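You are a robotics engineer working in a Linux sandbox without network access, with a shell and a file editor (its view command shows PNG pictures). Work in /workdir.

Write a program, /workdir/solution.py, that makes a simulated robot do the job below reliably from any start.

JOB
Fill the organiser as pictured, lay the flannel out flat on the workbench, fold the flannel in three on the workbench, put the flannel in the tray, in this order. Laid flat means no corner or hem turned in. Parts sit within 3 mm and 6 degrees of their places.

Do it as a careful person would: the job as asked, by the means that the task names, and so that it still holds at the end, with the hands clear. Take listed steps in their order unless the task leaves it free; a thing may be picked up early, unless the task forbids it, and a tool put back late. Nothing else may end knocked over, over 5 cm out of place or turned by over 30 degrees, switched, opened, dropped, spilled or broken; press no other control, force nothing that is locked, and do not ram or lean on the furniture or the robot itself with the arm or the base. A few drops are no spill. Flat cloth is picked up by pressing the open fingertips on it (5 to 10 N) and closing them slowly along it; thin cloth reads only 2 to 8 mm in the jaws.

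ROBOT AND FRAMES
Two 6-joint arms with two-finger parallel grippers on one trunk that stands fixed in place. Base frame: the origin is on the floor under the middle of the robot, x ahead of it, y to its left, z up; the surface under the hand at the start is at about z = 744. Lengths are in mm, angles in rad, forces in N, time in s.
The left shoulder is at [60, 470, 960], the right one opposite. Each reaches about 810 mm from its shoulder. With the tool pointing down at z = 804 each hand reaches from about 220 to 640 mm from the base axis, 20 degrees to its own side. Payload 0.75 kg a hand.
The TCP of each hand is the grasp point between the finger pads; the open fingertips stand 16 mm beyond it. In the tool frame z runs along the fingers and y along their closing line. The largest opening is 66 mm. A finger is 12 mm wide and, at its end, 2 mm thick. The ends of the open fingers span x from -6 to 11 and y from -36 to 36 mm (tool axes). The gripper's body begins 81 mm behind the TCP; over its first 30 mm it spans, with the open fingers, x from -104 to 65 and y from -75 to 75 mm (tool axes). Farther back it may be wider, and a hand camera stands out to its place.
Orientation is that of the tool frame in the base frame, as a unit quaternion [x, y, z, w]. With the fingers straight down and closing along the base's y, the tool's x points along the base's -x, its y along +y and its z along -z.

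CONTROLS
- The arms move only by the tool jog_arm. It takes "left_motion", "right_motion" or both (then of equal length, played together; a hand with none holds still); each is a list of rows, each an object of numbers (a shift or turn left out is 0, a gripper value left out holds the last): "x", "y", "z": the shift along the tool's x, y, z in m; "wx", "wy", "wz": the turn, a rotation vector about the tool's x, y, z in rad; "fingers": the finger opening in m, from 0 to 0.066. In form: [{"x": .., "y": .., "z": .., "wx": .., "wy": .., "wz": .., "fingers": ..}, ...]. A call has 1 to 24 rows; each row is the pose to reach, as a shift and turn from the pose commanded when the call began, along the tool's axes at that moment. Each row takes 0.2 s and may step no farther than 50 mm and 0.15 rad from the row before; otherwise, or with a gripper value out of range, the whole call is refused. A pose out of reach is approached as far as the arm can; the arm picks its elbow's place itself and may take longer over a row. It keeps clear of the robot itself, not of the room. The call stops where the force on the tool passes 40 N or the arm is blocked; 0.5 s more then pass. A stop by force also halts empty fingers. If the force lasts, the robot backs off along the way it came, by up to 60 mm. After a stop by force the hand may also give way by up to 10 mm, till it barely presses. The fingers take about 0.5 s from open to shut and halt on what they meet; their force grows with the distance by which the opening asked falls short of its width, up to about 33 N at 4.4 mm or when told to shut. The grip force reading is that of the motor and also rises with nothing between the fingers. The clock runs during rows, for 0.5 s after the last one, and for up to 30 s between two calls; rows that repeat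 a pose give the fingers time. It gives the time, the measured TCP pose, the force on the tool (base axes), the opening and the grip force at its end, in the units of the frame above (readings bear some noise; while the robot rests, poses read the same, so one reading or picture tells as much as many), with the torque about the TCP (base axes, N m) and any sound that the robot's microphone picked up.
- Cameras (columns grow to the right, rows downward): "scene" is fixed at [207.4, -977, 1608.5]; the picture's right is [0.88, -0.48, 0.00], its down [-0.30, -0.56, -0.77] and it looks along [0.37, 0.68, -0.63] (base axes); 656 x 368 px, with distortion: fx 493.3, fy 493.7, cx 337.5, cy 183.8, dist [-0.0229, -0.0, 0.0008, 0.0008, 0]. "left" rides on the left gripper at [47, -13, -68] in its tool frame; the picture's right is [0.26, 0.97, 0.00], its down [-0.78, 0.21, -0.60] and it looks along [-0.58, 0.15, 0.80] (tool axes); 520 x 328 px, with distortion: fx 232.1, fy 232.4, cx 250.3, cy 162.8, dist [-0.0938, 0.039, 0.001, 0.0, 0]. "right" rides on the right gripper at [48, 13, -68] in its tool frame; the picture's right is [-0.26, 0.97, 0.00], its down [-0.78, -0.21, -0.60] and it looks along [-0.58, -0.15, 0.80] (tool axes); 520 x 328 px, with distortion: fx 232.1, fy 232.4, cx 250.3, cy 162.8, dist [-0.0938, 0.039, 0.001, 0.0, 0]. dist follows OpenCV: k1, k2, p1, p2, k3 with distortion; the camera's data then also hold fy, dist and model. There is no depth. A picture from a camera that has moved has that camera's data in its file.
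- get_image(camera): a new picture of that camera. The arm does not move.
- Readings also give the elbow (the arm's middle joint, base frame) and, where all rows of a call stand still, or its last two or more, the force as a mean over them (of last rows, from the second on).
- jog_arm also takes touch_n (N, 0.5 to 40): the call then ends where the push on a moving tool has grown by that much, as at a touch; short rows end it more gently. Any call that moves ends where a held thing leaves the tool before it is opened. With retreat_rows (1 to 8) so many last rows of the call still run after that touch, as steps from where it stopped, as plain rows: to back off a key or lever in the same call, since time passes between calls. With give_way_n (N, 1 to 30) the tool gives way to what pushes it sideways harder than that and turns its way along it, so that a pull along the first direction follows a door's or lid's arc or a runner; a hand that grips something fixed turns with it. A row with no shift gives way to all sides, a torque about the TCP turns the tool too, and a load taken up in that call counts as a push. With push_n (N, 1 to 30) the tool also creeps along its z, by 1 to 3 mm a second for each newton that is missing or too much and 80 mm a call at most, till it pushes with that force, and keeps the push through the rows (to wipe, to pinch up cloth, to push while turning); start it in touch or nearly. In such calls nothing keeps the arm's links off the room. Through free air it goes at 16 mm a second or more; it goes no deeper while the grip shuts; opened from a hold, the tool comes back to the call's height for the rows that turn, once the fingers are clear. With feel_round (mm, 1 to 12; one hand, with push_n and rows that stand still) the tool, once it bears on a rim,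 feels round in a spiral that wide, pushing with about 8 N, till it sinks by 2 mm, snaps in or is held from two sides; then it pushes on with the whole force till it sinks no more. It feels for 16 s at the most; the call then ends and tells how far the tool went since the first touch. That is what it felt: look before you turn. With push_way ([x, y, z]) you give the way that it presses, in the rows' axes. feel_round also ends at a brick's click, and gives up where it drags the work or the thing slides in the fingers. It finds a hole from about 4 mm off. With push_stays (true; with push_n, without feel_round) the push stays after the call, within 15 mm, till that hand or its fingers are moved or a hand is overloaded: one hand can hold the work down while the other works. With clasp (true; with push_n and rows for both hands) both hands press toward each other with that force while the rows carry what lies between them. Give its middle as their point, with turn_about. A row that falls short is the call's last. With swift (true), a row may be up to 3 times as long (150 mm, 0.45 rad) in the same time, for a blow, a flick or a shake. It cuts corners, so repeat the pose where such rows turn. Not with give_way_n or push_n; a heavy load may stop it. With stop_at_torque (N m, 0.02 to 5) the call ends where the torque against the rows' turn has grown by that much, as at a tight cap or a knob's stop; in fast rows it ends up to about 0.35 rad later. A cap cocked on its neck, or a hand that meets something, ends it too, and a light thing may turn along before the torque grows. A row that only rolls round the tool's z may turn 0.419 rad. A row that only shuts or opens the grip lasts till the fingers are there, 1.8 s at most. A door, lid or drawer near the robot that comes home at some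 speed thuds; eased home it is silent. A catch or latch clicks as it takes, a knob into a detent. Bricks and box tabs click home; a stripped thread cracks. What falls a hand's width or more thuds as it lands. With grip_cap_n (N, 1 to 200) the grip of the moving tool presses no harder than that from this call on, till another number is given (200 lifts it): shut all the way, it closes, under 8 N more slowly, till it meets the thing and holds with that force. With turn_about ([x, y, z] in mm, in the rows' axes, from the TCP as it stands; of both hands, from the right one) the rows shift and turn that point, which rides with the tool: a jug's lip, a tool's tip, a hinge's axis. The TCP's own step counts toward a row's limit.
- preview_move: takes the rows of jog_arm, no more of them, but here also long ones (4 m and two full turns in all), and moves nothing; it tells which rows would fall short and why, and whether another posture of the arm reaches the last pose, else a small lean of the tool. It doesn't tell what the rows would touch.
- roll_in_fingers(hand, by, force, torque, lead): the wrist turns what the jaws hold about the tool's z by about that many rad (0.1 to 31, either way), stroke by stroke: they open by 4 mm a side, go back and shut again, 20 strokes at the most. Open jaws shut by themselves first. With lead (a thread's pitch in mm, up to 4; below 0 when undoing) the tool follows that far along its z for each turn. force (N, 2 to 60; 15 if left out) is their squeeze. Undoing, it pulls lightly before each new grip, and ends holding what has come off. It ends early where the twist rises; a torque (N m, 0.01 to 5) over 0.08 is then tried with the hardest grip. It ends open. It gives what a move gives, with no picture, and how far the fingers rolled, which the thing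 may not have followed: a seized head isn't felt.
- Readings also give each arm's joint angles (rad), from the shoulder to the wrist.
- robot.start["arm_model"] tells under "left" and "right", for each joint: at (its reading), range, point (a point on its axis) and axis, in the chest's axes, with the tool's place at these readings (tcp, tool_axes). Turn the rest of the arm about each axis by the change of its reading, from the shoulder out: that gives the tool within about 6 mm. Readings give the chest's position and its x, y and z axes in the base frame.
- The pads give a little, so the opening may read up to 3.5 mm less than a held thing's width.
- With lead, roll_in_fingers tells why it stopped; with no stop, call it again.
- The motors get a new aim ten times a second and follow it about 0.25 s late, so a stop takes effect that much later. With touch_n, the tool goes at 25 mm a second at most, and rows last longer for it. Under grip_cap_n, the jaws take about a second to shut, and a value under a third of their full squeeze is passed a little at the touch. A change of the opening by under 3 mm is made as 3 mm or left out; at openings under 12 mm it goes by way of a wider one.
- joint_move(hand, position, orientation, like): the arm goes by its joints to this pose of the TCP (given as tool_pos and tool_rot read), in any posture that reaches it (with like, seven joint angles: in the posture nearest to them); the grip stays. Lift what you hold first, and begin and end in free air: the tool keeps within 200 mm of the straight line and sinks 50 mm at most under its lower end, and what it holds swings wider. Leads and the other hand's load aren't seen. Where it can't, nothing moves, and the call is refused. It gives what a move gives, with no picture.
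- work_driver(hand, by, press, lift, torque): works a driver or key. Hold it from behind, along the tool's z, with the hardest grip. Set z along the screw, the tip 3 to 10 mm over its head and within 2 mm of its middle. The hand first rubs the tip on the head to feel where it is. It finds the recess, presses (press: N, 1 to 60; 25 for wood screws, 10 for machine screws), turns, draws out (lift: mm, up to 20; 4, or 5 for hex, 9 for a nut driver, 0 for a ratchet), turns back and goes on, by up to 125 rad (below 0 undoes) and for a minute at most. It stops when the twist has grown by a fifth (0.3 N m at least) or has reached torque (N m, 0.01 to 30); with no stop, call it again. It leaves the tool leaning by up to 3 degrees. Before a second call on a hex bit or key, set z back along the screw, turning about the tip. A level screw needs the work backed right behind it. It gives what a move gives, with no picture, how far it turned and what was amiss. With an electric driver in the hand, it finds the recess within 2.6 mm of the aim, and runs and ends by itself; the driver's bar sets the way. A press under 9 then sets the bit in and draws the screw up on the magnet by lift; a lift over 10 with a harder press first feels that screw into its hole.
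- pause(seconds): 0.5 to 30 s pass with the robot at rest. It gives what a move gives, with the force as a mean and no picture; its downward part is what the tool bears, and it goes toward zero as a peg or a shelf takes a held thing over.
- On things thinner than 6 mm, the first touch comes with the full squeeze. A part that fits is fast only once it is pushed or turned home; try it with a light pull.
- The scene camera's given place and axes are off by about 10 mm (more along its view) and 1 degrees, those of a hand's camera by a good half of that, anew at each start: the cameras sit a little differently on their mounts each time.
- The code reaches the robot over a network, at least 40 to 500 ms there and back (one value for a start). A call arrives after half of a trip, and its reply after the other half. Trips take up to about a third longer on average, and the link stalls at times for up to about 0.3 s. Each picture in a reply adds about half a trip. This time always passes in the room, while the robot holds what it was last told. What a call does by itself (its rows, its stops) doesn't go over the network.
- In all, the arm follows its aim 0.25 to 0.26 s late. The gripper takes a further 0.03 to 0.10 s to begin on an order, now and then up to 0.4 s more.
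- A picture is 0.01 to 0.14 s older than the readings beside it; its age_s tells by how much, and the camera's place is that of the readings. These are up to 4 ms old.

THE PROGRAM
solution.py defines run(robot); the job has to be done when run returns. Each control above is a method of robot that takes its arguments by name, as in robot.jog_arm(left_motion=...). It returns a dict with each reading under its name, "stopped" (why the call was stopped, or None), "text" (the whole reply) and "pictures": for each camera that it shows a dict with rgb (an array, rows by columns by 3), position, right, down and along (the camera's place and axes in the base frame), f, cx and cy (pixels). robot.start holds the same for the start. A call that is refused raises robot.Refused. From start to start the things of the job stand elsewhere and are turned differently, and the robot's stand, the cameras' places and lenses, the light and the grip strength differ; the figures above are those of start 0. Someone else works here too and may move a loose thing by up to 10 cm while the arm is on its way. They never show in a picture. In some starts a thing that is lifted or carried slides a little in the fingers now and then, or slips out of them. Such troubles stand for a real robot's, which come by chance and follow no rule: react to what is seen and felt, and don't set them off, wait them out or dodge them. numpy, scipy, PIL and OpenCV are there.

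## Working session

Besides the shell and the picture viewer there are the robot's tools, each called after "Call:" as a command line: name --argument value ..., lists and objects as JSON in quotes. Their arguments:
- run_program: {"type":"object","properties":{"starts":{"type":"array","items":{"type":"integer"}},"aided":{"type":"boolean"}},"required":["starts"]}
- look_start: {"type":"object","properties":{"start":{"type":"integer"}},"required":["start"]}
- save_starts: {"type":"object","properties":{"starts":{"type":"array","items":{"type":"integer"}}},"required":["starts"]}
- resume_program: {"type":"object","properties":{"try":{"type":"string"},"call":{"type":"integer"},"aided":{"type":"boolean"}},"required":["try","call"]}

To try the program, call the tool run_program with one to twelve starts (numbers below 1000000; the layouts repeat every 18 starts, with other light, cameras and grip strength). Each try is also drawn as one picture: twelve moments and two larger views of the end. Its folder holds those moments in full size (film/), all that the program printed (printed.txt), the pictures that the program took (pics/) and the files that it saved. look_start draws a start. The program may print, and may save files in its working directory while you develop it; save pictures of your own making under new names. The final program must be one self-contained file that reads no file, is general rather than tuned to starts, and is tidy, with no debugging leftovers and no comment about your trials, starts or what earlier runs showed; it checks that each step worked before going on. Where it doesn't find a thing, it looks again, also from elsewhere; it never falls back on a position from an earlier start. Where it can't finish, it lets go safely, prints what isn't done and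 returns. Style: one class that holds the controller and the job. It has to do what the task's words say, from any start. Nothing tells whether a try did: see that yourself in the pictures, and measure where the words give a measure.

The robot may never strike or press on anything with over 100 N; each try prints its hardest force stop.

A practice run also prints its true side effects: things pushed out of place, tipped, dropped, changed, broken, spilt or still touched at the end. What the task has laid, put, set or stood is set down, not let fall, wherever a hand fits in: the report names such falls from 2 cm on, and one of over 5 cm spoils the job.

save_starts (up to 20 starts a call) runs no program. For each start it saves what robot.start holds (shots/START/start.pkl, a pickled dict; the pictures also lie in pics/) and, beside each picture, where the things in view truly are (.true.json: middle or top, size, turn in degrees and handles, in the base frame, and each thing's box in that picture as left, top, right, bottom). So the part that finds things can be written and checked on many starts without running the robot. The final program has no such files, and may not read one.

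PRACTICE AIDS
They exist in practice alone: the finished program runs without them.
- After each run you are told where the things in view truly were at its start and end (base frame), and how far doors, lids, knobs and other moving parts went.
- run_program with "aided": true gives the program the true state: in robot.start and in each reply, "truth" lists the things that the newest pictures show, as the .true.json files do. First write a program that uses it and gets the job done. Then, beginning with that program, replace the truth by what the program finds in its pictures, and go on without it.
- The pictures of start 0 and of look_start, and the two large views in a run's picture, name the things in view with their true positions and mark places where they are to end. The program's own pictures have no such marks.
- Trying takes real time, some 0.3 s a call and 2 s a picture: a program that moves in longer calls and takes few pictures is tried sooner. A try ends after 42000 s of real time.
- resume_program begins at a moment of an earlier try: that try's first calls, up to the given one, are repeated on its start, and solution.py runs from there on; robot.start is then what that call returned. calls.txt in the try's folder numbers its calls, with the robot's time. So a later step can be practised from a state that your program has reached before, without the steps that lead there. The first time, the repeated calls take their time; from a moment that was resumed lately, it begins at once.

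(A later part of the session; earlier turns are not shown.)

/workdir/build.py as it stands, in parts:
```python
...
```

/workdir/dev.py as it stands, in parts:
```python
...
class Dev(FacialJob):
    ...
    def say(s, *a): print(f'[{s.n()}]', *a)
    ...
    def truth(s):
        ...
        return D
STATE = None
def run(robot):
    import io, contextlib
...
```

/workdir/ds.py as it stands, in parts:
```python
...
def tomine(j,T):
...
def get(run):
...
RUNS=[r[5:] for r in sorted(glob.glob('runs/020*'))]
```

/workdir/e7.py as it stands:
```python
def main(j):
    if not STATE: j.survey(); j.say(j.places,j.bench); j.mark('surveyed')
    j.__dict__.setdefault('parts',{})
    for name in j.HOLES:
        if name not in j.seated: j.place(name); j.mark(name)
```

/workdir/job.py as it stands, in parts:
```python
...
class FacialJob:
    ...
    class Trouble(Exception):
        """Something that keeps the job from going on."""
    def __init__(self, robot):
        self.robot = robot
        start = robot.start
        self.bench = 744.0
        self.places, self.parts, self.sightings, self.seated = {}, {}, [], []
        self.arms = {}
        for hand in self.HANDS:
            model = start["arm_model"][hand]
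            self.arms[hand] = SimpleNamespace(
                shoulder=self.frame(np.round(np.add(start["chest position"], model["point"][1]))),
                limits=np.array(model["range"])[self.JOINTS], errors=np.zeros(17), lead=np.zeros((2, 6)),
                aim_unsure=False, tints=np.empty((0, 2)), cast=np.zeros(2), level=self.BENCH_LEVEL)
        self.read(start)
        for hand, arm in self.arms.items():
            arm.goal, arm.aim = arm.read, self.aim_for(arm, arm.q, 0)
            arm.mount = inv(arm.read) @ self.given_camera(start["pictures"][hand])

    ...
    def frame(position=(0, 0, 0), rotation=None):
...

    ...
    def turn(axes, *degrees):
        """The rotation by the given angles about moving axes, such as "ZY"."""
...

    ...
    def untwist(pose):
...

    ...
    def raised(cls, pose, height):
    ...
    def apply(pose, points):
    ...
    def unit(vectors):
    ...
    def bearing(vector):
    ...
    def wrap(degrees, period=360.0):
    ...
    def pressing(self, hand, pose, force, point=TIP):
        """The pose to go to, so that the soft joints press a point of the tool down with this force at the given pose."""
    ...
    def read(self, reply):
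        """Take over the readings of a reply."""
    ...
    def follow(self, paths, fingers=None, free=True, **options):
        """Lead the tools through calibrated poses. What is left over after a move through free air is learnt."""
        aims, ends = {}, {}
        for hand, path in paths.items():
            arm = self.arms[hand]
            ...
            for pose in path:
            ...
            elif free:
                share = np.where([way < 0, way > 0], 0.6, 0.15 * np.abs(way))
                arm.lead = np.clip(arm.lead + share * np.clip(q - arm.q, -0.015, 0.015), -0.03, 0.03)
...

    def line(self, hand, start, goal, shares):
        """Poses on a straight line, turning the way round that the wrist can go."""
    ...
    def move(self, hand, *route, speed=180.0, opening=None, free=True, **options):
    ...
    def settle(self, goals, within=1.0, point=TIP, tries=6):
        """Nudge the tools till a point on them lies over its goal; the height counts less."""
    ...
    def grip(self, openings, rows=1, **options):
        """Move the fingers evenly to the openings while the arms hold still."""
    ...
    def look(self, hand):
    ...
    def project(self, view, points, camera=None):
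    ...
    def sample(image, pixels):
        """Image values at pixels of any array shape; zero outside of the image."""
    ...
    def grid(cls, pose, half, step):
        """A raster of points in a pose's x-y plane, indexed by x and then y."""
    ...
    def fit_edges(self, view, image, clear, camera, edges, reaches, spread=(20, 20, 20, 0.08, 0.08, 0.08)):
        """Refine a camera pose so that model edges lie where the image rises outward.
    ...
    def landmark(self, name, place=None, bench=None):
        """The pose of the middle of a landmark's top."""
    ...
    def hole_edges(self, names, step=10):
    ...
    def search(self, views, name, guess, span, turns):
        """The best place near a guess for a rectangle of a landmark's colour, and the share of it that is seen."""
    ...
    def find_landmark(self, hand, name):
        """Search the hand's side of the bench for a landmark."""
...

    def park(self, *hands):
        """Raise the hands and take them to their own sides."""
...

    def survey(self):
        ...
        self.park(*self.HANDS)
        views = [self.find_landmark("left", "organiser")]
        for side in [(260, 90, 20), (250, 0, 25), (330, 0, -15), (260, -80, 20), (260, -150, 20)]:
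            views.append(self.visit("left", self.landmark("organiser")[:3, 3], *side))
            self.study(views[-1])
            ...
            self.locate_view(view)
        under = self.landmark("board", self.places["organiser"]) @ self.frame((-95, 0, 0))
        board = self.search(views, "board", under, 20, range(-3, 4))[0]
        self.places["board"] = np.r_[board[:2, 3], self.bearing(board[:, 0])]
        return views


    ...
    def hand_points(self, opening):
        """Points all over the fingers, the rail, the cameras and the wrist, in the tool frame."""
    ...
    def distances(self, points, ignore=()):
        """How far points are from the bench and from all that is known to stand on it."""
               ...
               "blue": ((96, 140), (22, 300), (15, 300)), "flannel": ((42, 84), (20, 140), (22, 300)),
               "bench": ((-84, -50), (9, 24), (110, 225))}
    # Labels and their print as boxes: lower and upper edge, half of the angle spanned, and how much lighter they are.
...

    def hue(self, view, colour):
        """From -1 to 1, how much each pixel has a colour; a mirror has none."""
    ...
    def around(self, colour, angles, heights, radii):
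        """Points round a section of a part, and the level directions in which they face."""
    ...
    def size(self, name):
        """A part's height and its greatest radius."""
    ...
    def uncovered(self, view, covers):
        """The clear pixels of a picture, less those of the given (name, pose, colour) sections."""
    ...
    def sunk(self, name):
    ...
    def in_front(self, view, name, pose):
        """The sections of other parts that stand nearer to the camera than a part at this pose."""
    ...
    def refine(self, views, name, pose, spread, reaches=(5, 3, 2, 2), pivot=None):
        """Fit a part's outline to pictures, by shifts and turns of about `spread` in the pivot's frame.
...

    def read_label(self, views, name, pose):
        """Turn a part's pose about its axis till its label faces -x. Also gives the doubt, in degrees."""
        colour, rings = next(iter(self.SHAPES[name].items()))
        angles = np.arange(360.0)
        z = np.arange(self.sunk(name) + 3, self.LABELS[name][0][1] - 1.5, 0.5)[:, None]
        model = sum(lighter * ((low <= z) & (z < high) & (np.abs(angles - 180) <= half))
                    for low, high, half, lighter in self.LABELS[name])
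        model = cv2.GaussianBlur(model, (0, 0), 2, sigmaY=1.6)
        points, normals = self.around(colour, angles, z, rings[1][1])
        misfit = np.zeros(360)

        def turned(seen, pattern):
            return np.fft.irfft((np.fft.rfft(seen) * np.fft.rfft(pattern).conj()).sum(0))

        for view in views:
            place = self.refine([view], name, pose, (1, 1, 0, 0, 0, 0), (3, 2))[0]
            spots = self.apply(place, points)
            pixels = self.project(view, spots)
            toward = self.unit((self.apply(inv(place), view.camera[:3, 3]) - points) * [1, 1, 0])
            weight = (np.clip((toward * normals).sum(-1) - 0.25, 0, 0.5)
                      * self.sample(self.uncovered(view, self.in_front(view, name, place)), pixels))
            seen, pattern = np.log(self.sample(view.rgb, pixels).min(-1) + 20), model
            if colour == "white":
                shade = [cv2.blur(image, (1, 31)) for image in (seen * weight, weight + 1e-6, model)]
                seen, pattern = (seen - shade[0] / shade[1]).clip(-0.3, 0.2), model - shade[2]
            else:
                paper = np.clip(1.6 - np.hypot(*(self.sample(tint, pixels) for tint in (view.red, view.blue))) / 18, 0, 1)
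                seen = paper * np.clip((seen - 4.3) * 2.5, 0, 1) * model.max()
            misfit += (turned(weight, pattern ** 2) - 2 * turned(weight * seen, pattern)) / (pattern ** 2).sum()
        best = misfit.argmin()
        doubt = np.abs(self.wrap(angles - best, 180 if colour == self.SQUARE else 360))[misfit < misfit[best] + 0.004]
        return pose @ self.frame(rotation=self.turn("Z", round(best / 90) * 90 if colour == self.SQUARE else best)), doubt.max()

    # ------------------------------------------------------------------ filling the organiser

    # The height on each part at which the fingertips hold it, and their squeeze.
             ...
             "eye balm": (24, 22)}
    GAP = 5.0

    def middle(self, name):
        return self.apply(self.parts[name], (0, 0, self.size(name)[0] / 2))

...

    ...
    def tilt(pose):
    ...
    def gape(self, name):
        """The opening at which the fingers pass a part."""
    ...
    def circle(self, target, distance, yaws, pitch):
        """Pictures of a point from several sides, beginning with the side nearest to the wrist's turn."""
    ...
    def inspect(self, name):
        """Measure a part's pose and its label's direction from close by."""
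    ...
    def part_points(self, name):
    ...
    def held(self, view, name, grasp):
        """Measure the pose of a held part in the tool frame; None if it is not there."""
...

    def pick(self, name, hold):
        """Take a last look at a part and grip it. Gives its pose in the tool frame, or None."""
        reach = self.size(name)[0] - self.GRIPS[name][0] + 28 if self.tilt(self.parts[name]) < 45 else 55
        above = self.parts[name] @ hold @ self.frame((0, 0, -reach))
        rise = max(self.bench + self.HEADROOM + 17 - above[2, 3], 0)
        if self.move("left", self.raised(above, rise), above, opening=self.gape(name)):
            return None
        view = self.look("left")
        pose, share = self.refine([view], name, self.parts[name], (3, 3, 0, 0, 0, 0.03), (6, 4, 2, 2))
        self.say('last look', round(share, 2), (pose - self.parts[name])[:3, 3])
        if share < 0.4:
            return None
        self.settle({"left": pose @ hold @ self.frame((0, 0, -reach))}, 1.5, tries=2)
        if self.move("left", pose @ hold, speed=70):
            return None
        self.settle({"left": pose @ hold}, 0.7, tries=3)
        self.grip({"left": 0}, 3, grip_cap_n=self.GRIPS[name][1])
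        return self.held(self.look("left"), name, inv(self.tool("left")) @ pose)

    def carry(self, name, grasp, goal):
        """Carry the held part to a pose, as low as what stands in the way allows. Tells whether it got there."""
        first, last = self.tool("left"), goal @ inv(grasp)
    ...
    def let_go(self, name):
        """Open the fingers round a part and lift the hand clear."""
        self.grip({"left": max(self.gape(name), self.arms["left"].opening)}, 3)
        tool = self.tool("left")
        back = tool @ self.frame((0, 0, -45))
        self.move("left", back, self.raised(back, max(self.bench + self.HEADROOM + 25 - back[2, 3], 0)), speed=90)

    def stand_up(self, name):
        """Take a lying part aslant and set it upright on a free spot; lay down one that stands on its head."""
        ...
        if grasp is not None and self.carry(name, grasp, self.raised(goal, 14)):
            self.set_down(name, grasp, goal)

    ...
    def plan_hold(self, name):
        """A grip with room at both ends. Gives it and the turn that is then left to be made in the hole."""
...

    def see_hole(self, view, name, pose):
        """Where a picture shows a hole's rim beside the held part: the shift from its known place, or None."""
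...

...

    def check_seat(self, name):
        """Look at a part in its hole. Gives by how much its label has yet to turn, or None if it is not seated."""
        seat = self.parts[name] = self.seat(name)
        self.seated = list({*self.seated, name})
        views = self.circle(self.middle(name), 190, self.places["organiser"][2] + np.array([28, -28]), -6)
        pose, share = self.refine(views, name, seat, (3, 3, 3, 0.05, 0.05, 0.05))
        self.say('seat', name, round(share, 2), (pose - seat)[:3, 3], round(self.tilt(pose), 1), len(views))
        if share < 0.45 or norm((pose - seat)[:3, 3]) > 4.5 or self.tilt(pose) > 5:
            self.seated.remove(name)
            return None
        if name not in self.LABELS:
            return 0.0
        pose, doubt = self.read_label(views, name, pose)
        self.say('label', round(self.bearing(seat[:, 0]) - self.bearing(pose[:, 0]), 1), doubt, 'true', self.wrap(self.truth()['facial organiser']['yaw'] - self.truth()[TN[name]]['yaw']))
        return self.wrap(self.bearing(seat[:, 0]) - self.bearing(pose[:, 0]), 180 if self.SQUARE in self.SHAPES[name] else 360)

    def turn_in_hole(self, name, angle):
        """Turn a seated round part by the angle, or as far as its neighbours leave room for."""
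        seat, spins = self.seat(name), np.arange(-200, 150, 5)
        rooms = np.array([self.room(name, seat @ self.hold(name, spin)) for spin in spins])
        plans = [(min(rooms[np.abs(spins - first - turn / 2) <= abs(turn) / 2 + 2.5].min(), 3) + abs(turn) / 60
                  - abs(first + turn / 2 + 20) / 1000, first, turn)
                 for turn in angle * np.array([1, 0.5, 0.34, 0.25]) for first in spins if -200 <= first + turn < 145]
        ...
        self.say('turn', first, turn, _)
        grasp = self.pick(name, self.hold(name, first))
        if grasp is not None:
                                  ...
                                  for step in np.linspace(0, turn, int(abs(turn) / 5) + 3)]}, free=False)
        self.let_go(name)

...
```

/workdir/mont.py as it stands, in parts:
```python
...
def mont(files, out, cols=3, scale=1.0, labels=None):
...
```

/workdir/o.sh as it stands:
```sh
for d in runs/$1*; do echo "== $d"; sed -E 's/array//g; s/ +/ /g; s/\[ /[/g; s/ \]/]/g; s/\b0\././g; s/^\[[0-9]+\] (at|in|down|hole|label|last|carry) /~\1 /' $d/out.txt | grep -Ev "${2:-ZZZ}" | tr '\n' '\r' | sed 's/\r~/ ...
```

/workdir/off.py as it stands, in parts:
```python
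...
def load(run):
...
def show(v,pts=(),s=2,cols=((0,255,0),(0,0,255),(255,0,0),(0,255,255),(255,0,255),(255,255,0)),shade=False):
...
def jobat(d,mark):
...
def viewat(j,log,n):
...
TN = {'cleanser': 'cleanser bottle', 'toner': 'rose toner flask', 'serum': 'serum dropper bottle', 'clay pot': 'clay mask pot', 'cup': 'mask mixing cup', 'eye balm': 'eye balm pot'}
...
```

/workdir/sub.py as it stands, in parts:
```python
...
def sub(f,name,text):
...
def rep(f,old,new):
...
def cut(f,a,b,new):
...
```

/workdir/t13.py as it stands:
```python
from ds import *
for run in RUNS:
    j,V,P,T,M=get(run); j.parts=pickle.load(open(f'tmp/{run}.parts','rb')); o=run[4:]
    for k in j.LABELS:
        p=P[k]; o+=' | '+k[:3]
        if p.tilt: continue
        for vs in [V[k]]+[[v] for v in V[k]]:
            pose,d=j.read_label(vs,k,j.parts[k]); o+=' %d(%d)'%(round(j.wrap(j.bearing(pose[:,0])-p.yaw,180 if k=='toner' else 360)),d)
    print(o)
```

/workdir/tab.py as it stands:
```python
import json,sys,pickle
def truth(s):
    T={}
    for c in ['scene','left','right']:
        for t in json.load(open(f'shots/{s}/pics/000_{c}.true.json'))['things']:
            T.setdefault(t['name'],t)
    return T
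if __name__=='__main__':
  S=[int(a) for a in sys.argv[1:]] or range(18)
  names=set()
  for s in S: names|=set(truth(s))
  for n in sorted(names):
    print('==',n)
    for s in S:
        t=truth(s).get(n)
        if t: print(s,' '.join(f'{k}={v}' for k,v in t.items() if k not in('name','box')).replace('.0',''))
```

View /workdir/tmp/a.png

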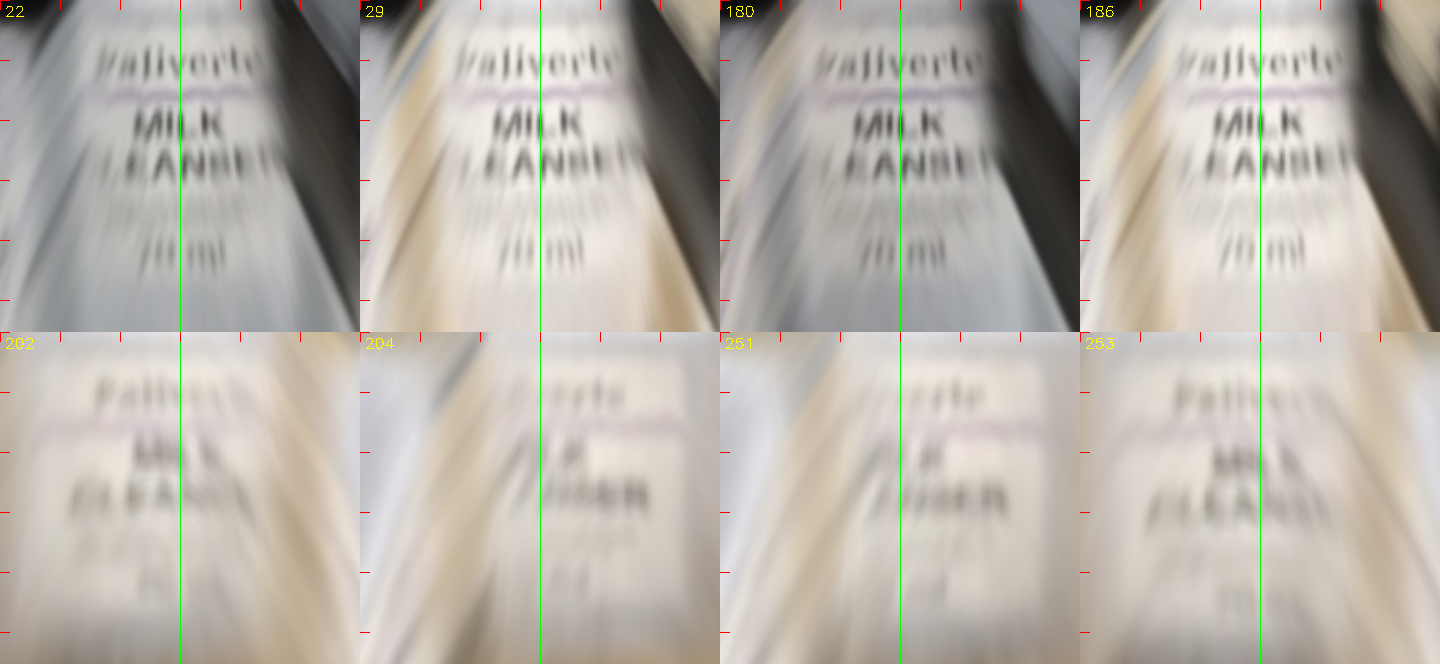

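```bash
cd /workdir && python3 - <<'E'
from sub import *
sub('50','read_label','''
    def read_label(self, views, name, pose):
        """Turn a part's pose about its axis till its label faces -x. Also gives the doubt, in degrees."""
        colour, rings = next(iter(self.SHAPES[name].items()))
        angles = np.arange(360.0)
        z = np.arange(self.sunk(name) + 3, self.LABELS[name][0][1] - 1.5, 0.5)[:, None]
        model = sum(lighter * ((low <= z) & (z < high) & (np.abs(angles - 180) <= half))
                    for low, high, half, lighter in self.LABELS[name])
        model = cv2.GaussianBlur(model, (0, 0), 2, sigmaY=1.6)
        points, normals = self.around(colour, angles, z, rings[1][1])
        misfit = np.zeros(360)

        def turned(seen, pattern):
            return np.fft.irfft((np.fft.rfft(seen) * np.fft.rfft(pattern).conj()).sum(0))

        for view in views:
            place = self.refine([view], name, pose, (1, 1, 0, 0, 0, 0), (3, 2))[0]
            pixels = self.project(view, self.apply(place, points))
            toward = self.apply(inv(place), view.camera[:3, 3]) - points
            weight = (np.clip((self.unit(toward * [1, 1, 0]) * normals).sum(-1) - 0.25, 0, 0.5)
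                      * self.sample(self.uncovered(view, self.in_front(view, name, place)), pixels))
            seen, pattern, matt = np.log(self.sample(view.rgb, pixels).min(-1) + 20), model, 1
            if colour == "white":
                matt = np.clip((self.unit(toward) * normals).sum(-1) * 2.5 - 0.45, 0, 0.7)
                shade = [cv2.blur(image, (1, 21)) for image in (seen * weight, weight + 1e-6, model)]
                seen, pattern = (seen - shade[0] / shade[1]).clip(-0.3, 0.2), model - shade[2]
            else:
                tint = np.hypot(self.sample(view.red, pixels), self.sample(view.blue, pixels))
                seen = np.clip(1.6 - tint / 18, 0, 1) * np.clip((seen - 4.3) * 2.5, 0, 1) * model.max()
            misfit += turned(weight * matt ** 2, pattern ** 2) - 2 * turned(weight * matt * seen, pattern)
        best, square = misfit.argmin(), colour == self.SQUARE
        rivals = angles[misfit < misfit[best] + 0.004 * (pattern ** 2).sum()]
        return (pose @ self.frame(rotation=self.turn("Z", round(best / 90) * 90 if square else best)),
                np.abs(self.wrap(rivals - best, 180 if square else 360)).max())
''')
E
python3 build.py - && python3 t13.py && cat > t16.py <<'E'
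from off import *
from ds import tomine
d=load('021_start7'); L=d['log']; j=jobat(d,'cleanser'); j.parts={}
for k,ns in dict(cleanser=(22,29,180,186,202,204,218,220,235,237,251,253),toner=(267,274),serum=(306,312,325),**{'clay pot':(352,357),'eye balm':(432,440)}).items():
  o=k
  for n in ns:
    v=viewat(j,L,n); T={t['name']:t for r in L[:n+1] for t in r.get('truth',[])}
    M=tomine(j,T); t=T[TN[k]]; c=j.apply(M,t['centre'])
    pose=j.frame(c-[0,0,j.size(k)[0]/2],j.turn('Z',t['yaw']+90+j.bearing(M[:,0])))
    j.seated=['cleanser']*(n>190)
    pose,share=j.refine([v],k,pose,(3,3,3,.05,.05,0),(7,5,3,2,2))
    p,dd=j.read_label([v],k,pose); o+=' | %d: %d(%d)'%(n,round(j.wrap(j.bearing(p[:,0])-j.bearing(pose[:,0]))),dd)
  print(o)
E
python3 t16.py
```

```text
start18 | cle 0(2) -19(131) 0(2) -2(5) | ton | ser 0(2) -59(100) 1(3) -1(3) | cla -2(2) -2(2) -1(3) 74(101) | eye 0(2) 40(96) 1(3) 0(2)
start19 | cle 0(2) 1(2) -2(2) 52(133) | ton 1(1) 1(2) 1(9) 1(4) | ser | cla -1(2) -2(2) -1(3) -23(103) | eye 5(3) 5(3) 0(99) 12(11)
start21 | cle | ton 0(2) 0(9) 0(2) 0(2) | ser -1(2) 82(94) -3(3) -1(3) | cla 0(2) 1(2) -50(104) -1(2) | eye 4(2) 3(3) 29(97) 5(3)
start23 | cle -1(1) -18(135) -1(2) -1(5) | ton -1(2) -1(7) -1(2) | ser -2(2) 80(96) -2(4) -2(2) | cla 1(2) 0(3) 2(2) -63(100) | eye 3(2) 3(4) 3(2) -179(35)
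start26 | cle 0(3) -27(140) 0(3) -3(17) | ton | ser -2(3) -22(107) -27(17) 0(2) | cla 0(2) 40(100) 0(2) 0(3) | eye -1(2) 40(93) 0(3) -1(3)
start27 | cle 0(3) 37(89) 0(3) -4(165) | ton 0(2) 0(2) 0(3) 0(10) | ser -2(3) 84(109) -25(16) 1(2) | cla -2(2) -1(2) -3(3) -14(101) | eye 1(3) -3(11) 3(6) 0(4)
start33 | cle -1(2) 81(136) -1(2) -2(5) | ton 0(1) 0(2) 0(11) 0(2) | ser 0(2) 1(3) 0(2) -64(98) | cla -2(2) -2(3) -1(3) 74(101) | eye
start34 | cle -1(2) -19(133) 0(2) -1(5) | ton -1(2) -1(11) -1(2) -1(2) | ser -3(2) 79(99) -3(4) -2(2) | cla 1(2) 2(2) 25(99) 0(2) | eye 0(2) 1(3) -33(91) 0(3)
cleanser | 22: -2(4) | 29: -3(5) | 180: -2(4) | 186: -2(4) | 202: 0(4) | 204: -2(3) | 218: 2(156) | 220: -40(140) | 235: -2(11) | 237: -2(3) | 251: -2(3) | 253: -1(4)
toner | 267: 0(2) | 274: 0(2)
serum | 306: 8(27) | 312: 25(44) | 325: 25(43)
clay pot | 352: 13(42) | 357: 23(52)
eye balm | 432: 1(28) | 440: -8(30)
```

```bash
cd /workdir && cat tab.py | head -20; cat > t17.py <<'E'
from ds import *
ims=[]
for run in RUNS[::2]+RUNS[-1:]:
    j,V,P,T,M=get(run); t=[t for n,t in T.items() if 'leaf' in n][0]; print(run,t['name'],t['centre'],t['yaw'],t['size'],j.places['organiser'])
    ims+=[show(v,s=1) for v in V['survey'][:6]]
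mont(ims,'tmp/a.png',6,.55)
E
python3 t17.py
```

```text
import json,sys,pickle
def truth(s):
    T={}
    for c in ['scene','left','right']:
        for t in json.load(open(f'shots/{s}/pics/000_{c}.true.json'))['things']:
            T.setdefault(t['name'],t)
    return T
if __name__=='__main__':
  S=[int(a) for a in sys.argv[1:]] or range(18)
  names=set()
  for s in S: names|=set(truth(s))
  for n in sorted(names):
    print('==',n)
    for s in S:
        t=truth(s).get(n)
        if t: print(s,' '.join(f'{k}={v}' for k,v in t.items() if k not in('name','box')).replace('.0',''))
020_start18 facial leaflet [765.0, 286.0, 879.0] -83.0 [420.0, 193.0, 265.0] [535.7 309.1   3.3]
020_start21 facial leaflet [777.0, 135.0, 871.0] -97.0 [420.0, 193.0, 265.0] [535.7 246.5  -2. ]
020_start26 facial leaflet [830.0, 239.0, 877.0] -95.0 [420.0, 193.0, 265.0] [600.6 360.4  -0.3]
020_start33 facial leaflet [778.0, 225.0, 870.0] -77.0 [420.0, 193.0, 265.0] [520.7 319.5   2.5]
020_start34 facial leaflet [762.0, 257.0, 877.0] -102.0 [420.0, 193.0, 265.0] [529.1 369.3   0.5]
```

View /workdir/tmp/a.png

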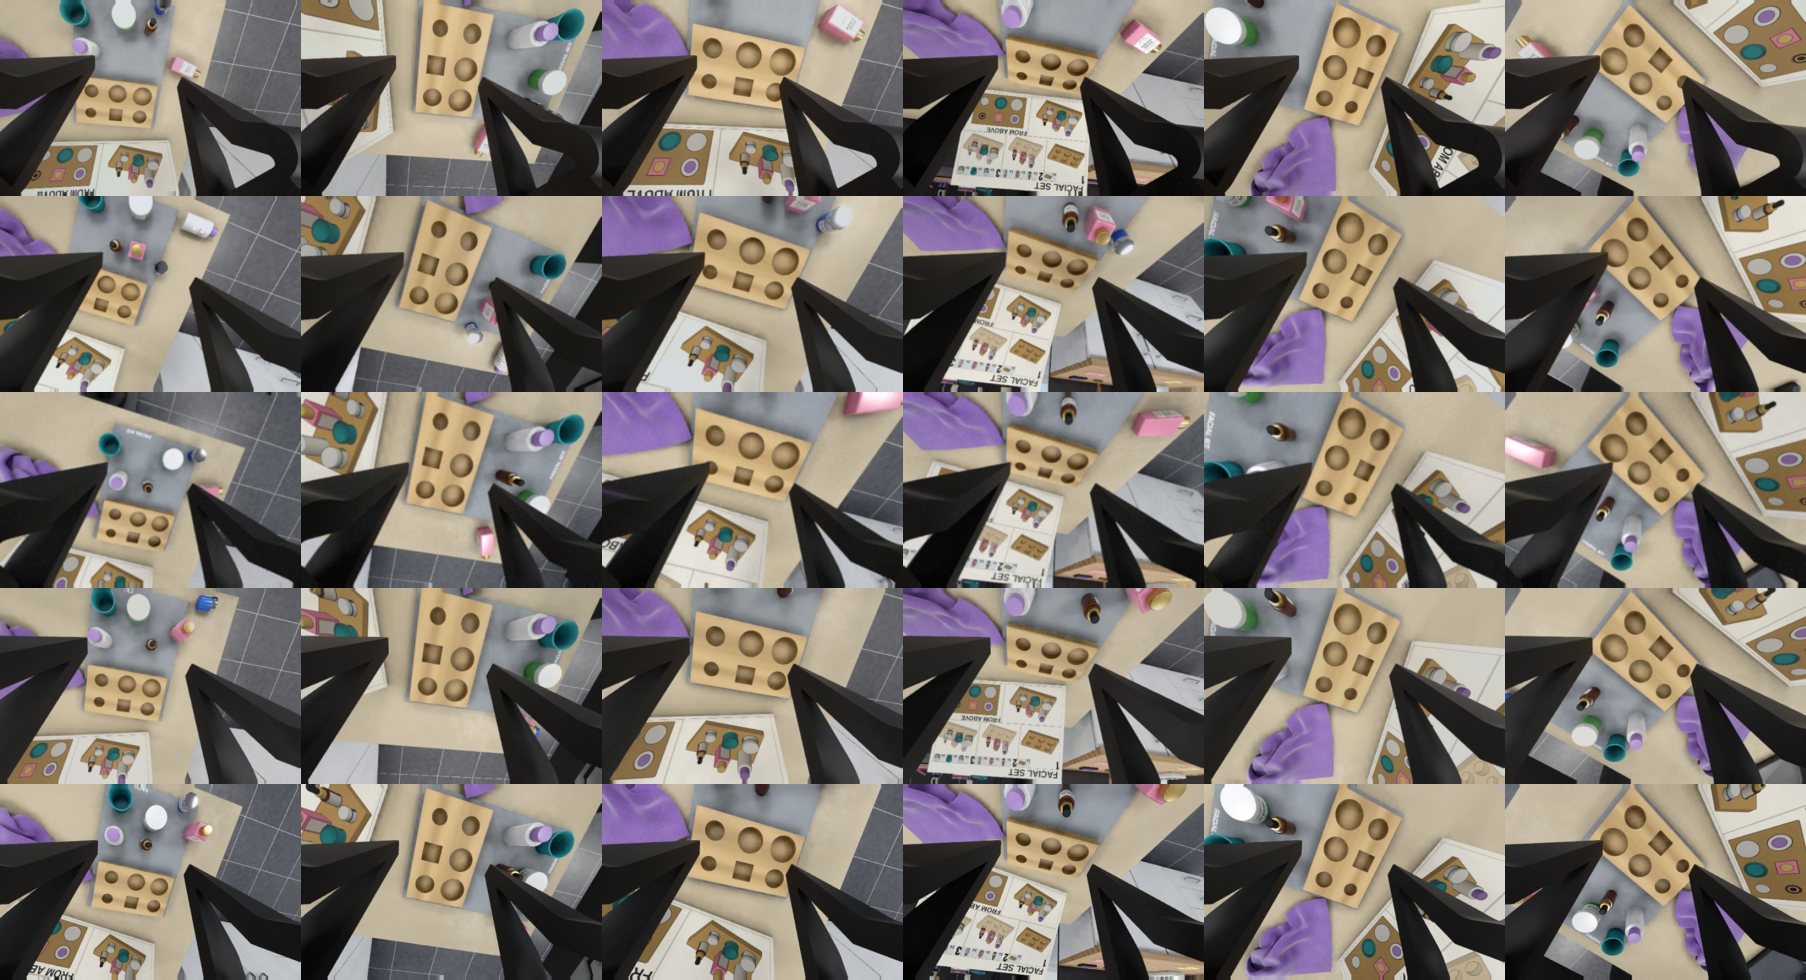

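```bash
cd /workdir && cat > t17.py <<'E'
from ds import *
ims=[]
for run in RUNS:
    j,V,P,T,M=get(run); t=T['facial leaflet']; pose=M@j.frame((*t['centre'][:2],t['foot_top_z'][0]),j.turn('Z',t['yaw']+90))
    y=np.arange(-200,200,5.); o=run
    for x,z in ((-93,9),(-106,0),(-125,0)):
        pts=j.apply(pose,np.c_[y*0+x,y,y*0+z]); R=[]
        for v in V['survey'][:6]:
            px=j.project(v,pts); ok=j.sample(v.clear,px)>.99; r,b,g=[j.sample(i,px)[ok] for i in (v.red,v.blue,v.grey)]
            R+=list(np.c_[np.degrees(np.arctan2(b,r)),np.hypot(r,b),g])
        o+=' | '+' '.join(str(np.round(p).astype(int)) for p in np.percentile(R,[20,50,80],axis=0).T)
    print(o)
E
python3 t17.py
```

```text
020_start18 | [-80 -75 -72] [6 6 6] [180 187 198] | [-68 -67 -65] [18 19 20] [145 150 156] | [-68 -68 -67] [17 18 20] [163 168 173]
020_start19 | [-71 -69 -66] [4 5 5] [183 190 195] | [-65 -64 -63] [18 19 19] [146 149 152] | [-67 -67 -66] [17 18 18] [168 170 173]
020_start21 | [-73 -70 -68] [5 5 5] [188 201 206] | [-66 -65 -65] [18 18 19] [147 155 159] | [-67 -67 -66] [17 17 18] [168 174 177]
020_start23 | [-77 -75 -73] [4 5 5] [169 187 200] | [-65 -65 -64] [18 18 19] [125 134 145] | [-66 -65 -64] [18 18 19] [126 149 165]
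020_start26 | [-75 -70 -66] [4 5 5] [183 192 199] | [-68 -66 -65] [17 18 19] [147 151 154] | [-68 -67 -65] [17 18 18] [163 170 175]
020_start27 | [-110  -75  -71] [6 6 6] [181 191 197] | [-68 -67 -66] [17 18 18] [148 153 163] | [-72 -67 -66] [15 16 16] [169 174 182]
020_start33 | [-75 -73 -71] [5 6 6] [192 199 203] | [-67 -66 -65] [18 19 19] [148 152 155] | [-68 -67 -66] [17 18 18] [164 168 171]
020_start34 | [-76 -74 -70] [5 5 5] [185 193 201] | [-66 -65 -65] [17 18 18] [147 150 154] | [-67 -67 -66] [16 17 17] [167 172 175]
```

```bash
cd /workdir && python3 - <<'E'
from sub import *
rep('50','''"bench": ((-84, -50), (9, 24), (110, 225))}''','''"bench": ((-84, -50), (10.5, 26), (100, 235)), "paper": ((-400, 400), (-10, 10.5), (140, 300))}''')
sub('30','paint','''
    def paint(self, views, colour, points):
        """From -1 to 1, how much the pictures show a colour at points; 0 where none shows them."""
        total, count = 0.0, 0.01
        for view in views:
            pixels = self.project(view, points)
            total += self.sample(self.hue(view, colour) * view.clear, pixels)
            count += self.sample(view.clear, pixels)
        return total / count
''')
cut('40','    def park(self','    def park(self','''    def find_leaflet(self, views):
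        """Place the leaflet where its paper meets the bench over its whole width, if it does anywhere."""
        half_x, half_y = self.LANDMARKS["leaflet"][:2]
        step, best = 4, 0.2
        for yaw in range(-40, 41, 2):
            behind = self.landmark("organiser") @ self.frame((130, 0, -31), self.turn("Z", yaw))
            points = self.grid(behind, (200, 560), step)
            paper, bench = (self.paint(views, colour, points) for colour in ("paper", "bench"))
            foot = np.minimum(np.roll(paper, -2, 0), np.roll(bench, 2, 0))
            scores = cv2.GaussianBlur(cv2.blur(foot, (int(2 * half_y / step), 1)), (9, 3), 0)
            if scores.max() > best:
                best, middle = scores.max(), points.reshape(-1, 3)[scores.argmax()] + half_x * behind[:3, 0]
                self.places["leaflet"] = np.r_[middle[:2], self.bearing(behind[:, 0])]

''')
E
python3 build.py - && cat > t17.py <<'E'
from ds import *
for run in RUNS:
    j,V,P,T,M=get(run); t=T['facial leaflet']; pose=M@j.frame((*t['centre'][:2],t['foot_top_z'][0]),j.turn('Z',t['yaw']+90)); o=run
    for k in (1,4,6,99):
        j.places.pop('leaflet',0); t0=time.time(); j.find_leaflet(V['survey'][:k]); o+=' '+str(j.places.get('leaflet',0)-np.r_[pose[:2,3],j.bearing(pose[:,0])])
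    print(o,round(time.time()-t0,1))
E
python3 t17.py
```

```text
020_start18 [-0.2  1.2 -1. ] [-0.7  5.2 -1. ] [ 0.3 -2.8 -1. ] [-0.2  1.2 -1. ] 1.0
020_start19 [ 0.   8.8 -1. ] [-0.5  4.8 -1. ] [-1.   0.8 -1. ] [-0.5  4.8 -1. ] 0.9
020_start21 [ 0.3  0.8 -0. ] [ 0.9  4.8 -0. ] [-0.2 -3.2 -0. ] [ 0.9  4.8 -0. ] 1.0
020_start23 [-2.   0.9  1. ] [2.  1.3 1. ] [-1.7 -3.1  1. ] [-1.7 -3.1  1. ] 1.2
020_start26 [-0.1  4.7  0. ] [-0.7 -3.3  0. ] [-0.7 -3.3  0. ] [-0.7 -3.3  0. ] 0.9
020_start27 [ 4.2  6.8 -1. ] [ 4.2  6.8 -1. ] [ 0.3 -2.7  1. ] [1.2 1.2 1. ] 0.9
020_start33 [-0.8  0.  -1. ] [-0.8  0.  -1. ] [-0.8  0.  -1. ] [ 3.9 -3.  -1. ] 0.9
020_start34 [1.2 4.7 0. ] [1.2 4.7 0. ] [-0.4 -3.1  0. ] [0.4 0.8 0. ] 0.9
```

```bash
cd /workdir && python3 - <<'E'
from sub import *
cut('40','    def park(self','    def park(self','''    def relocate(self, views, name, span=125, turn=30):
        """Take over a landmark's new place if the pictures show it off its known one. Tells whether they show it."""
        known = self.landmark(name)
        pose, share = self.search(views, name, known, span, range(-turn, turn + 1, 2)) if views else (known, 0)
        if share > 0.3 and norm(self.untwist(inv(known) @ pose) * [1, 1, 0, 0, 0, 80]) > 5:
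            self.places[name] = np.r_[pose[:2, 3], self.bearing(pose[:, 0])]
        return share > 0.3

''')
rep('40','''        views = [self.find_landmark("left", "organiser")]
''','''        views = [self.find_landmark("left", "organiser")]
        self.find_leaflet(views)
''')
cut('40','        under = self.landmark("board"','        return views','''        self.find_leaflet(views)
        self.places["board"] = np.r_[self.apply(self.landmark("organiser"), (-95, 0, 0))[:2], self.places["organiser"][2]]
        self.relocate(views, "board", 40, 10)
''')
rep('40','        return views\n','') if False else None
rep('20','share = np.where([way < 0, way > 0], 0.6, 0.15 * np.abs(way))','share = np.where([way < 0, way > 0], 0.35, 0.15 * np.abs(way))')
rep('05','self.arms = {}','self.grasp = None\n        self.arms = {}')
sub('60','held','''
    def holds(self, name):
        """Whether the fingers have stopped at a part's width."""
        return self.grasp is not None and abs(self.arms["left"].opening - 2 * self.size(name)[1] + 3) < 7

    def see_grasp(self, name):
        """Measure the held part's pose in the tool frame, as it may have slid or swung. Gives the picture."""
        view, tool = self.look("left"), self.tool("left")
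        pivot, fits = tool @ self.frame(self.TIP), []
        for slide, swing in itertools.product((0, 6, -6, 12), (0, 13, -13)):
            guess = pivot @ self.frame((0, 0, slide), self.turn("Y", swing)) @ self.frame(-self.TIP) @ self.grasp
            fits.append(self.refine([view], name, guess, (4, 0.6, 5, 0.015, 0.15, 0.03), (10, 6, 4, 2, 2), pivot))
            if fits[0][1] > 0.58:
                break
        pose, share = max(fits, key=lambda fit: fit[1] + 0.05 * (fit is fits[0]))
        self.say('held', len(fits), round(share, 2), self.untwist(inv(self.grasp) @ inv(tool) @ pose) * [1, 1, 1, 57, 57, 57], self.arms["left"].opening)
        if share > 0.4:
            self.grasp = inv(tool) @ pose
        return view
''')
sub('60','pick','''
    def pick(self, name, hold):
        """Take a last look at a part and grip it. Tells whether it is held."""
        reach = self.size(name)[0] - self.GRIPS[name][0] + 28 if self.tilt(self.parts[name]) < 45 else 55
        above = self.parts[name] @ hold @ self.frame((0, 0, -reach))
        rise = max(self.bench + self.HEADROOM + 17 - above[2, 3], 0)
        if self.move("left", self.raised(above, rise), above, opening=self.gape(name)):
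            return False
        view = self.look("left")
        pose, share = self.refine([view], name, self.parts[name], (3, 3, 0, 0, 0, 0.03), (6, 4, 2, 2))
        self.say('last look', round(share, 2), (pose - self.parts[name])[:3, 3])
        if share < 0.35:
            return False
        self.settle({"left": pose @ hold @ self.frame((0, 0, -reach))}, 2.0, tries=2)
        if self.move("left", pose @ hold, speed=70):
            return False
        self.settle({"left": pose @ hold}, 1.0, tries=4)
        self.grip({"left": 0}, 3, grip_cap_n=self.GRIPS[name][1])
        self.grasp = inv(self.tool("left")) @ pose
        return self.holds(name)
''')
sub('60','carry','''
    def carry(self, name, goal):
        """Carry the held part to a pose, as low as what stands in the way allows. Tells whether it got there."""
        first, last = self.tool("left"), goal @ inv(self.grasp)
        points = np.r_[self.hand_points(self.arms["left"].opening), self.apply(self.grasp, self.part_points(name))]
        for height in max(first[2, 3], last[2, 3]) + np.arange(0, 150, 8):
            ends = [self.raised(pose, height - pose[2, 3]) for pose in (first, last)]
            if all(self.distances(self.apply(pose, points), [name]).min() > 13
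                   for pose in self.line("left", *ends, np.linspace(0, 1, 30))):
                break
        self.say('carry', round(height - first[2, 3]))
        for pose, speed in zip(ends + [last], (90, 150, 80)):
            stopped = self.move("left", pose, speed=speed)
            self.parts[name] = self.tool("left") @ self.grasp
            if stopped or not self.holds(name):
                return False
        return True
''')
rep('60','''        self.grip({"left": max(self.gape(name), self.arms["left"].opening)}, 3)
''','''        self.grip({"left": max(self.gape(name), self.arms["left"].opening)}, 3)
        self.grasp = None
''')
sub('60','stand_up','''
    def free_spots(self, name):
        """A few spots on the board, each with the space that a part would have round it there."""
        spots = self.grid(self.landmark("board") @ self.frame((-70, 0, 0)), (70, 88), 11).reshape(-1, 3)
        space = np.min([self.distances(spots + [0, 0, z], [name, "bench", "board"]) for z in (12, 40)], axis=0)
        for _ in range(4):
            spot = spots[space.argmax()]
            yield spot, space.max() - self.size(name)[1]
            space[norm(spots - spot, axis=1) < 30] = -1

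    def stand_up(self, name):
        """Take a lying part aslant and set it upright on a free spot; lay down one that stands on its head."""
        pose = self.parts[name]
        if self.SQUARE not in self.SHAPES[name]:
            pose = self.parts[name] = pose @ self.frame(rotation=self.turn("Z", self.bearing(pose[2])))
        lying = self.tilt(pose) < 125
        holds = [self.hold(name, spin, way * (lean + 90 * (not lying))) for spin in range(0, 360, 90 if lying else 30)
                 for way in (-1, 1) for lean in (34, 40, 46, 52, 58)]
        holds = sorted(((min(self.room(name, pose @ hold), 7), hold) for hold in holds), key=lambda item: -item[0])[:8]
        plans = []
        for (spot, space), spin, (here, hold) in itertools.product(self.free_spots(name), range(0, 360, 20), holds):
            goal = self.frame(spot, self.turn("ZY", spin, 0 if lying else 90))
            goal = self.raised(goal, spot[2] - self.apply(goal, self.part_points(name))[:, 2].min())
            there = self.room(name, goal @ hold)
            plans.append((min(here, there / 2, space / 3) + min(there, space, 40) / 100, goal, hold))
        room, goal, hold = max(plans, key=lambda plan: plan[0])
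        self.say('stand', name, round(room, 1), self.apply(inv(self.landmark("board")), goal[:3, 3]), hold[:3, 2] * 10)
        if room < -self.GAP / 2:
            raise self.Trouble(f"the {name} lies where the hand cannot stand it up")
        if self.pick(name, hold):
            self.set_down(name, goal)
''')
sub('60','set_down','''
    def set_down(self, name, goal):
        """Carry the held part to a pose on a level surface and lower it gently."""
        if self.carry(name, self.raised(goal, 18)):
            self.see_grasp(name)
            tool = goal @ inv(self.grasp)
            self.move("left", self.raised(tool, 5), speed=40)
            self.move("left", self.pressing("left", tool, 3), speed=15, free=False)
            self.parts[name] = goal
''')
sub('60','see_hole','''
    def see_hole(self, view, name):
        """Correct the organiser's place by the rims that show round the held part. Tells whether any did."""
        covers = [(other, place, colour) for other, place in self.parts.items() for colour in self.SHAPES[other]]
        clear, seen = self.uncovered(view, covers), False
        empty = [other for other in self.HOLES if other not in self.seated]
        for names, reaches, play in ((empty, (9, 5, 3), 5), ([name], (3, 2), 1)):
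            camera, _, count, share = self.fit_edges(view, view.grey, clear, inv(self.landmark("organiser")) @ view.camera,
                                                     self.hole_edges(names, 3), reaches, (play, play, 0, 0, 0, 0))
            self.say('hole', count, round(share, 2), (view.camera @ inv(camera))[:2, 3] - self.places["organiser"][:2])
            if count > 15 and share > 0.65:
                self.places["organiser"][:2], seen = (view.camera @ inv(camera))[:2, 3], True
        return seen
''')
sub('60','insert','''
    def insert(self, name, spin):
        """Line the held part up with its hole by sight and lower it in. Tells whether it went in."""
        def over(height, nudge=(0, 0)):
            return (self.frame((*nudge, self.HOLE_DEPTH + height)) @ self.seat(name)
                    @ self.frame(rotation=self.turn("Z", spin)))

        def lower(heights, nudge=(0, 0)):
            self.follow({"left": [over(height, nudge) @ inv(self.grasp) for height in heights]}, free=False)
            self.parts[name] = self.tool("left") @ self.grasp
            self.say('in', (self.parts[name] - over(0))[:3, 3])
            return (over(0) - self.parts[name])[2, 3]

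        if not self.carry(name, over(self.HOVER)):
            return False
        for nudge in [(0, 0), (0, 0), (1, 0), (-1, 0), (0, 1), (0, -1)]:
            self.settle({"left": over(self.HOVER) @ inv(self.grasp)}, 2.5, self.grasp[:3, 3], 2)
            view = self.see_grasp(name)
            self.parts[name] = self.tool("left") @ self.grasp
            if not (self.holds(name) and self.see_hole(view, name)
                    and self.room(name, over(-self.HOLE_DEPTH) @ inv(self.grasp)) > -self.GAP):
                return False
            self.move("left", over(3.5, nudge) @ inv(self.grasp), speed=30)
            self.settle({"left": over(3, nudge) @ inv(self.grasp)}, 0.8, self.grasp[:3, 3], 5)
            self.say('at', (self.tool("left") @ self.grasp - over(0))[:3, 3])
            if any(lower(heights, nudge) > 3 for heights in [(1, -1, -3, -4.5), (-5.5,), (-6,), (-6.5,)]):
                lower(np.linspace(-8, -self.HOLE_DEPTH - 2, 5))
                self.seated.append(name)
                self.see_grasp(name)
                self.seated.remove(name)
                if lower([-self.HOLE_DEPTH - 2.5]) > 0.6 * self.HOLE_DEPTH:
                    return True
            self.move("left", over(self.HOVER) @ inv(self.grasp), speed=40)
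        return False
''')
sub('60','check_seat','''
    def check_seat(self, name):
        """Look at a part in its hole. Gives by how much its label has yet to turn, or None if it is not seated."""
        seat, front = self.seat(name), self.places["organiser"][2]
        self.seated = list({*self.seated, name})
        target = self.apply(seat, (0, 0, self.size(name)[0] / 2))
        views = self.circle(target, 190, (front + 22, front - 22), -22)
        pose, share = self.refine(views, name, seat, (3, 3, 3, 0.03, 0.03, 0.05))
        self.say('seat', name, round(share, 2), (pose - seat)[:3, 3], round(self.tilt(pose), 1), len(views))
        if share < 0.45 or norm((pose - seat)[:3, 3]) > 5 or self.tilt(pose) > 6:
            self.seated.remove(name)
            return None
        self.parts[name] = self.frame(pose[:3, 3], seat[:3, :3])
        if name not in self.LABELS:
            return 0.0
        labelled, doubt = self.read_label(views, name, pose)
        if doubt > 8:
            labelled, doubt = self.read_label(views + self.circle(target, 190, (80, -90, -160), -15), name, pose)
        angle = self.wrap(front - self.bearing(labelled[:, 0]), 180 if self.SQUARE in self.SHAPES[name] else 360)
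        self.say('label', round(angle, 1), doubt, 'true', self.true_spin(name))
        return angle if doubt < max(abs(angle), 8) else 0.0
''')
cut('60','        grasp = self.pick(name, self.hold(name, first))','        self.let_go(name)','''        if self.pick(name, self.hold(name, first)):
            start = self.raised(self.tool("left") @ self.grasp, 1)
            self.follow({"left": [start @ self.frame(rotation=self.turn("Z", step)) @ inv(self.grasp)
                                  for step in np.linspace(0, turn, int(abs(turn) / 5) + 3)]}, free=False)
''')
sub('60','place','''
    def face_front(self, name):
        """Turn a part in its hole till the label is to the front. Tells whether it sits there like that."""
        for turns in range(7):
            angle = self.check_seat(name)
            if angle is None or abs(angle) < 3.2 + turns / 3:
                return angle is not None
            self.turn_in_hole(name, angle)
        raise self.Trouble(f"the {name} would not turn in its hole")

    def place(self, name):
        """Bring one part into its hole, beginning anew whenever a step has not worked."""
        for _ in range(8):
            self.inspect(name)
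            self.say('inspected', name, self.middle(name), round(self.tilt(self.parts[name])))
            if self.tilt(self.parts[name]) > 40:
                self.stand_up(name)
                self.let_go(name)
                continue
            hold, spin = self.plan_hold(name)
            taken = self.pick(name, hold)
            if taken and not self.insert(name, spin) and self.holds(name):
                spot, _ = next(self.free_spots(name))
                self.set_down(name, self.frame(spot, self.turn("Z", self.bearing(self.parts[name][:, 0]))))
            self.let_go(name)
            if taken and self.face_front(name):
                return
            self.relocate(self.circle(self.landmark("organiser")[:3, 3], 300, (40, -60), 15), "organiser")
        raise self.Trouble(f"the {name} would not go into its hole")
''')
rep('60','    GAP = 5.0\n','    GAP = 5.0\n    HOVER = 24.0\n')
s=open('dev.py').read()
s=s.replace("STATE = None\n","""    def true_spin(s, name):
        T = s.truth(); return T and s.wrap(T['facial organiser']['yaw'] - T[TN[name]]['yaw'])
STATE = None
""",1)
open('dev.py','w').write(s)
E
sed -i 's/(at|in|down|hole|label|last|carry)/(at|in|down|hole|label|last|carry|held|plan|seat)/' o.sh
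python3 build.py e7.py
```

```text
(no output)
```

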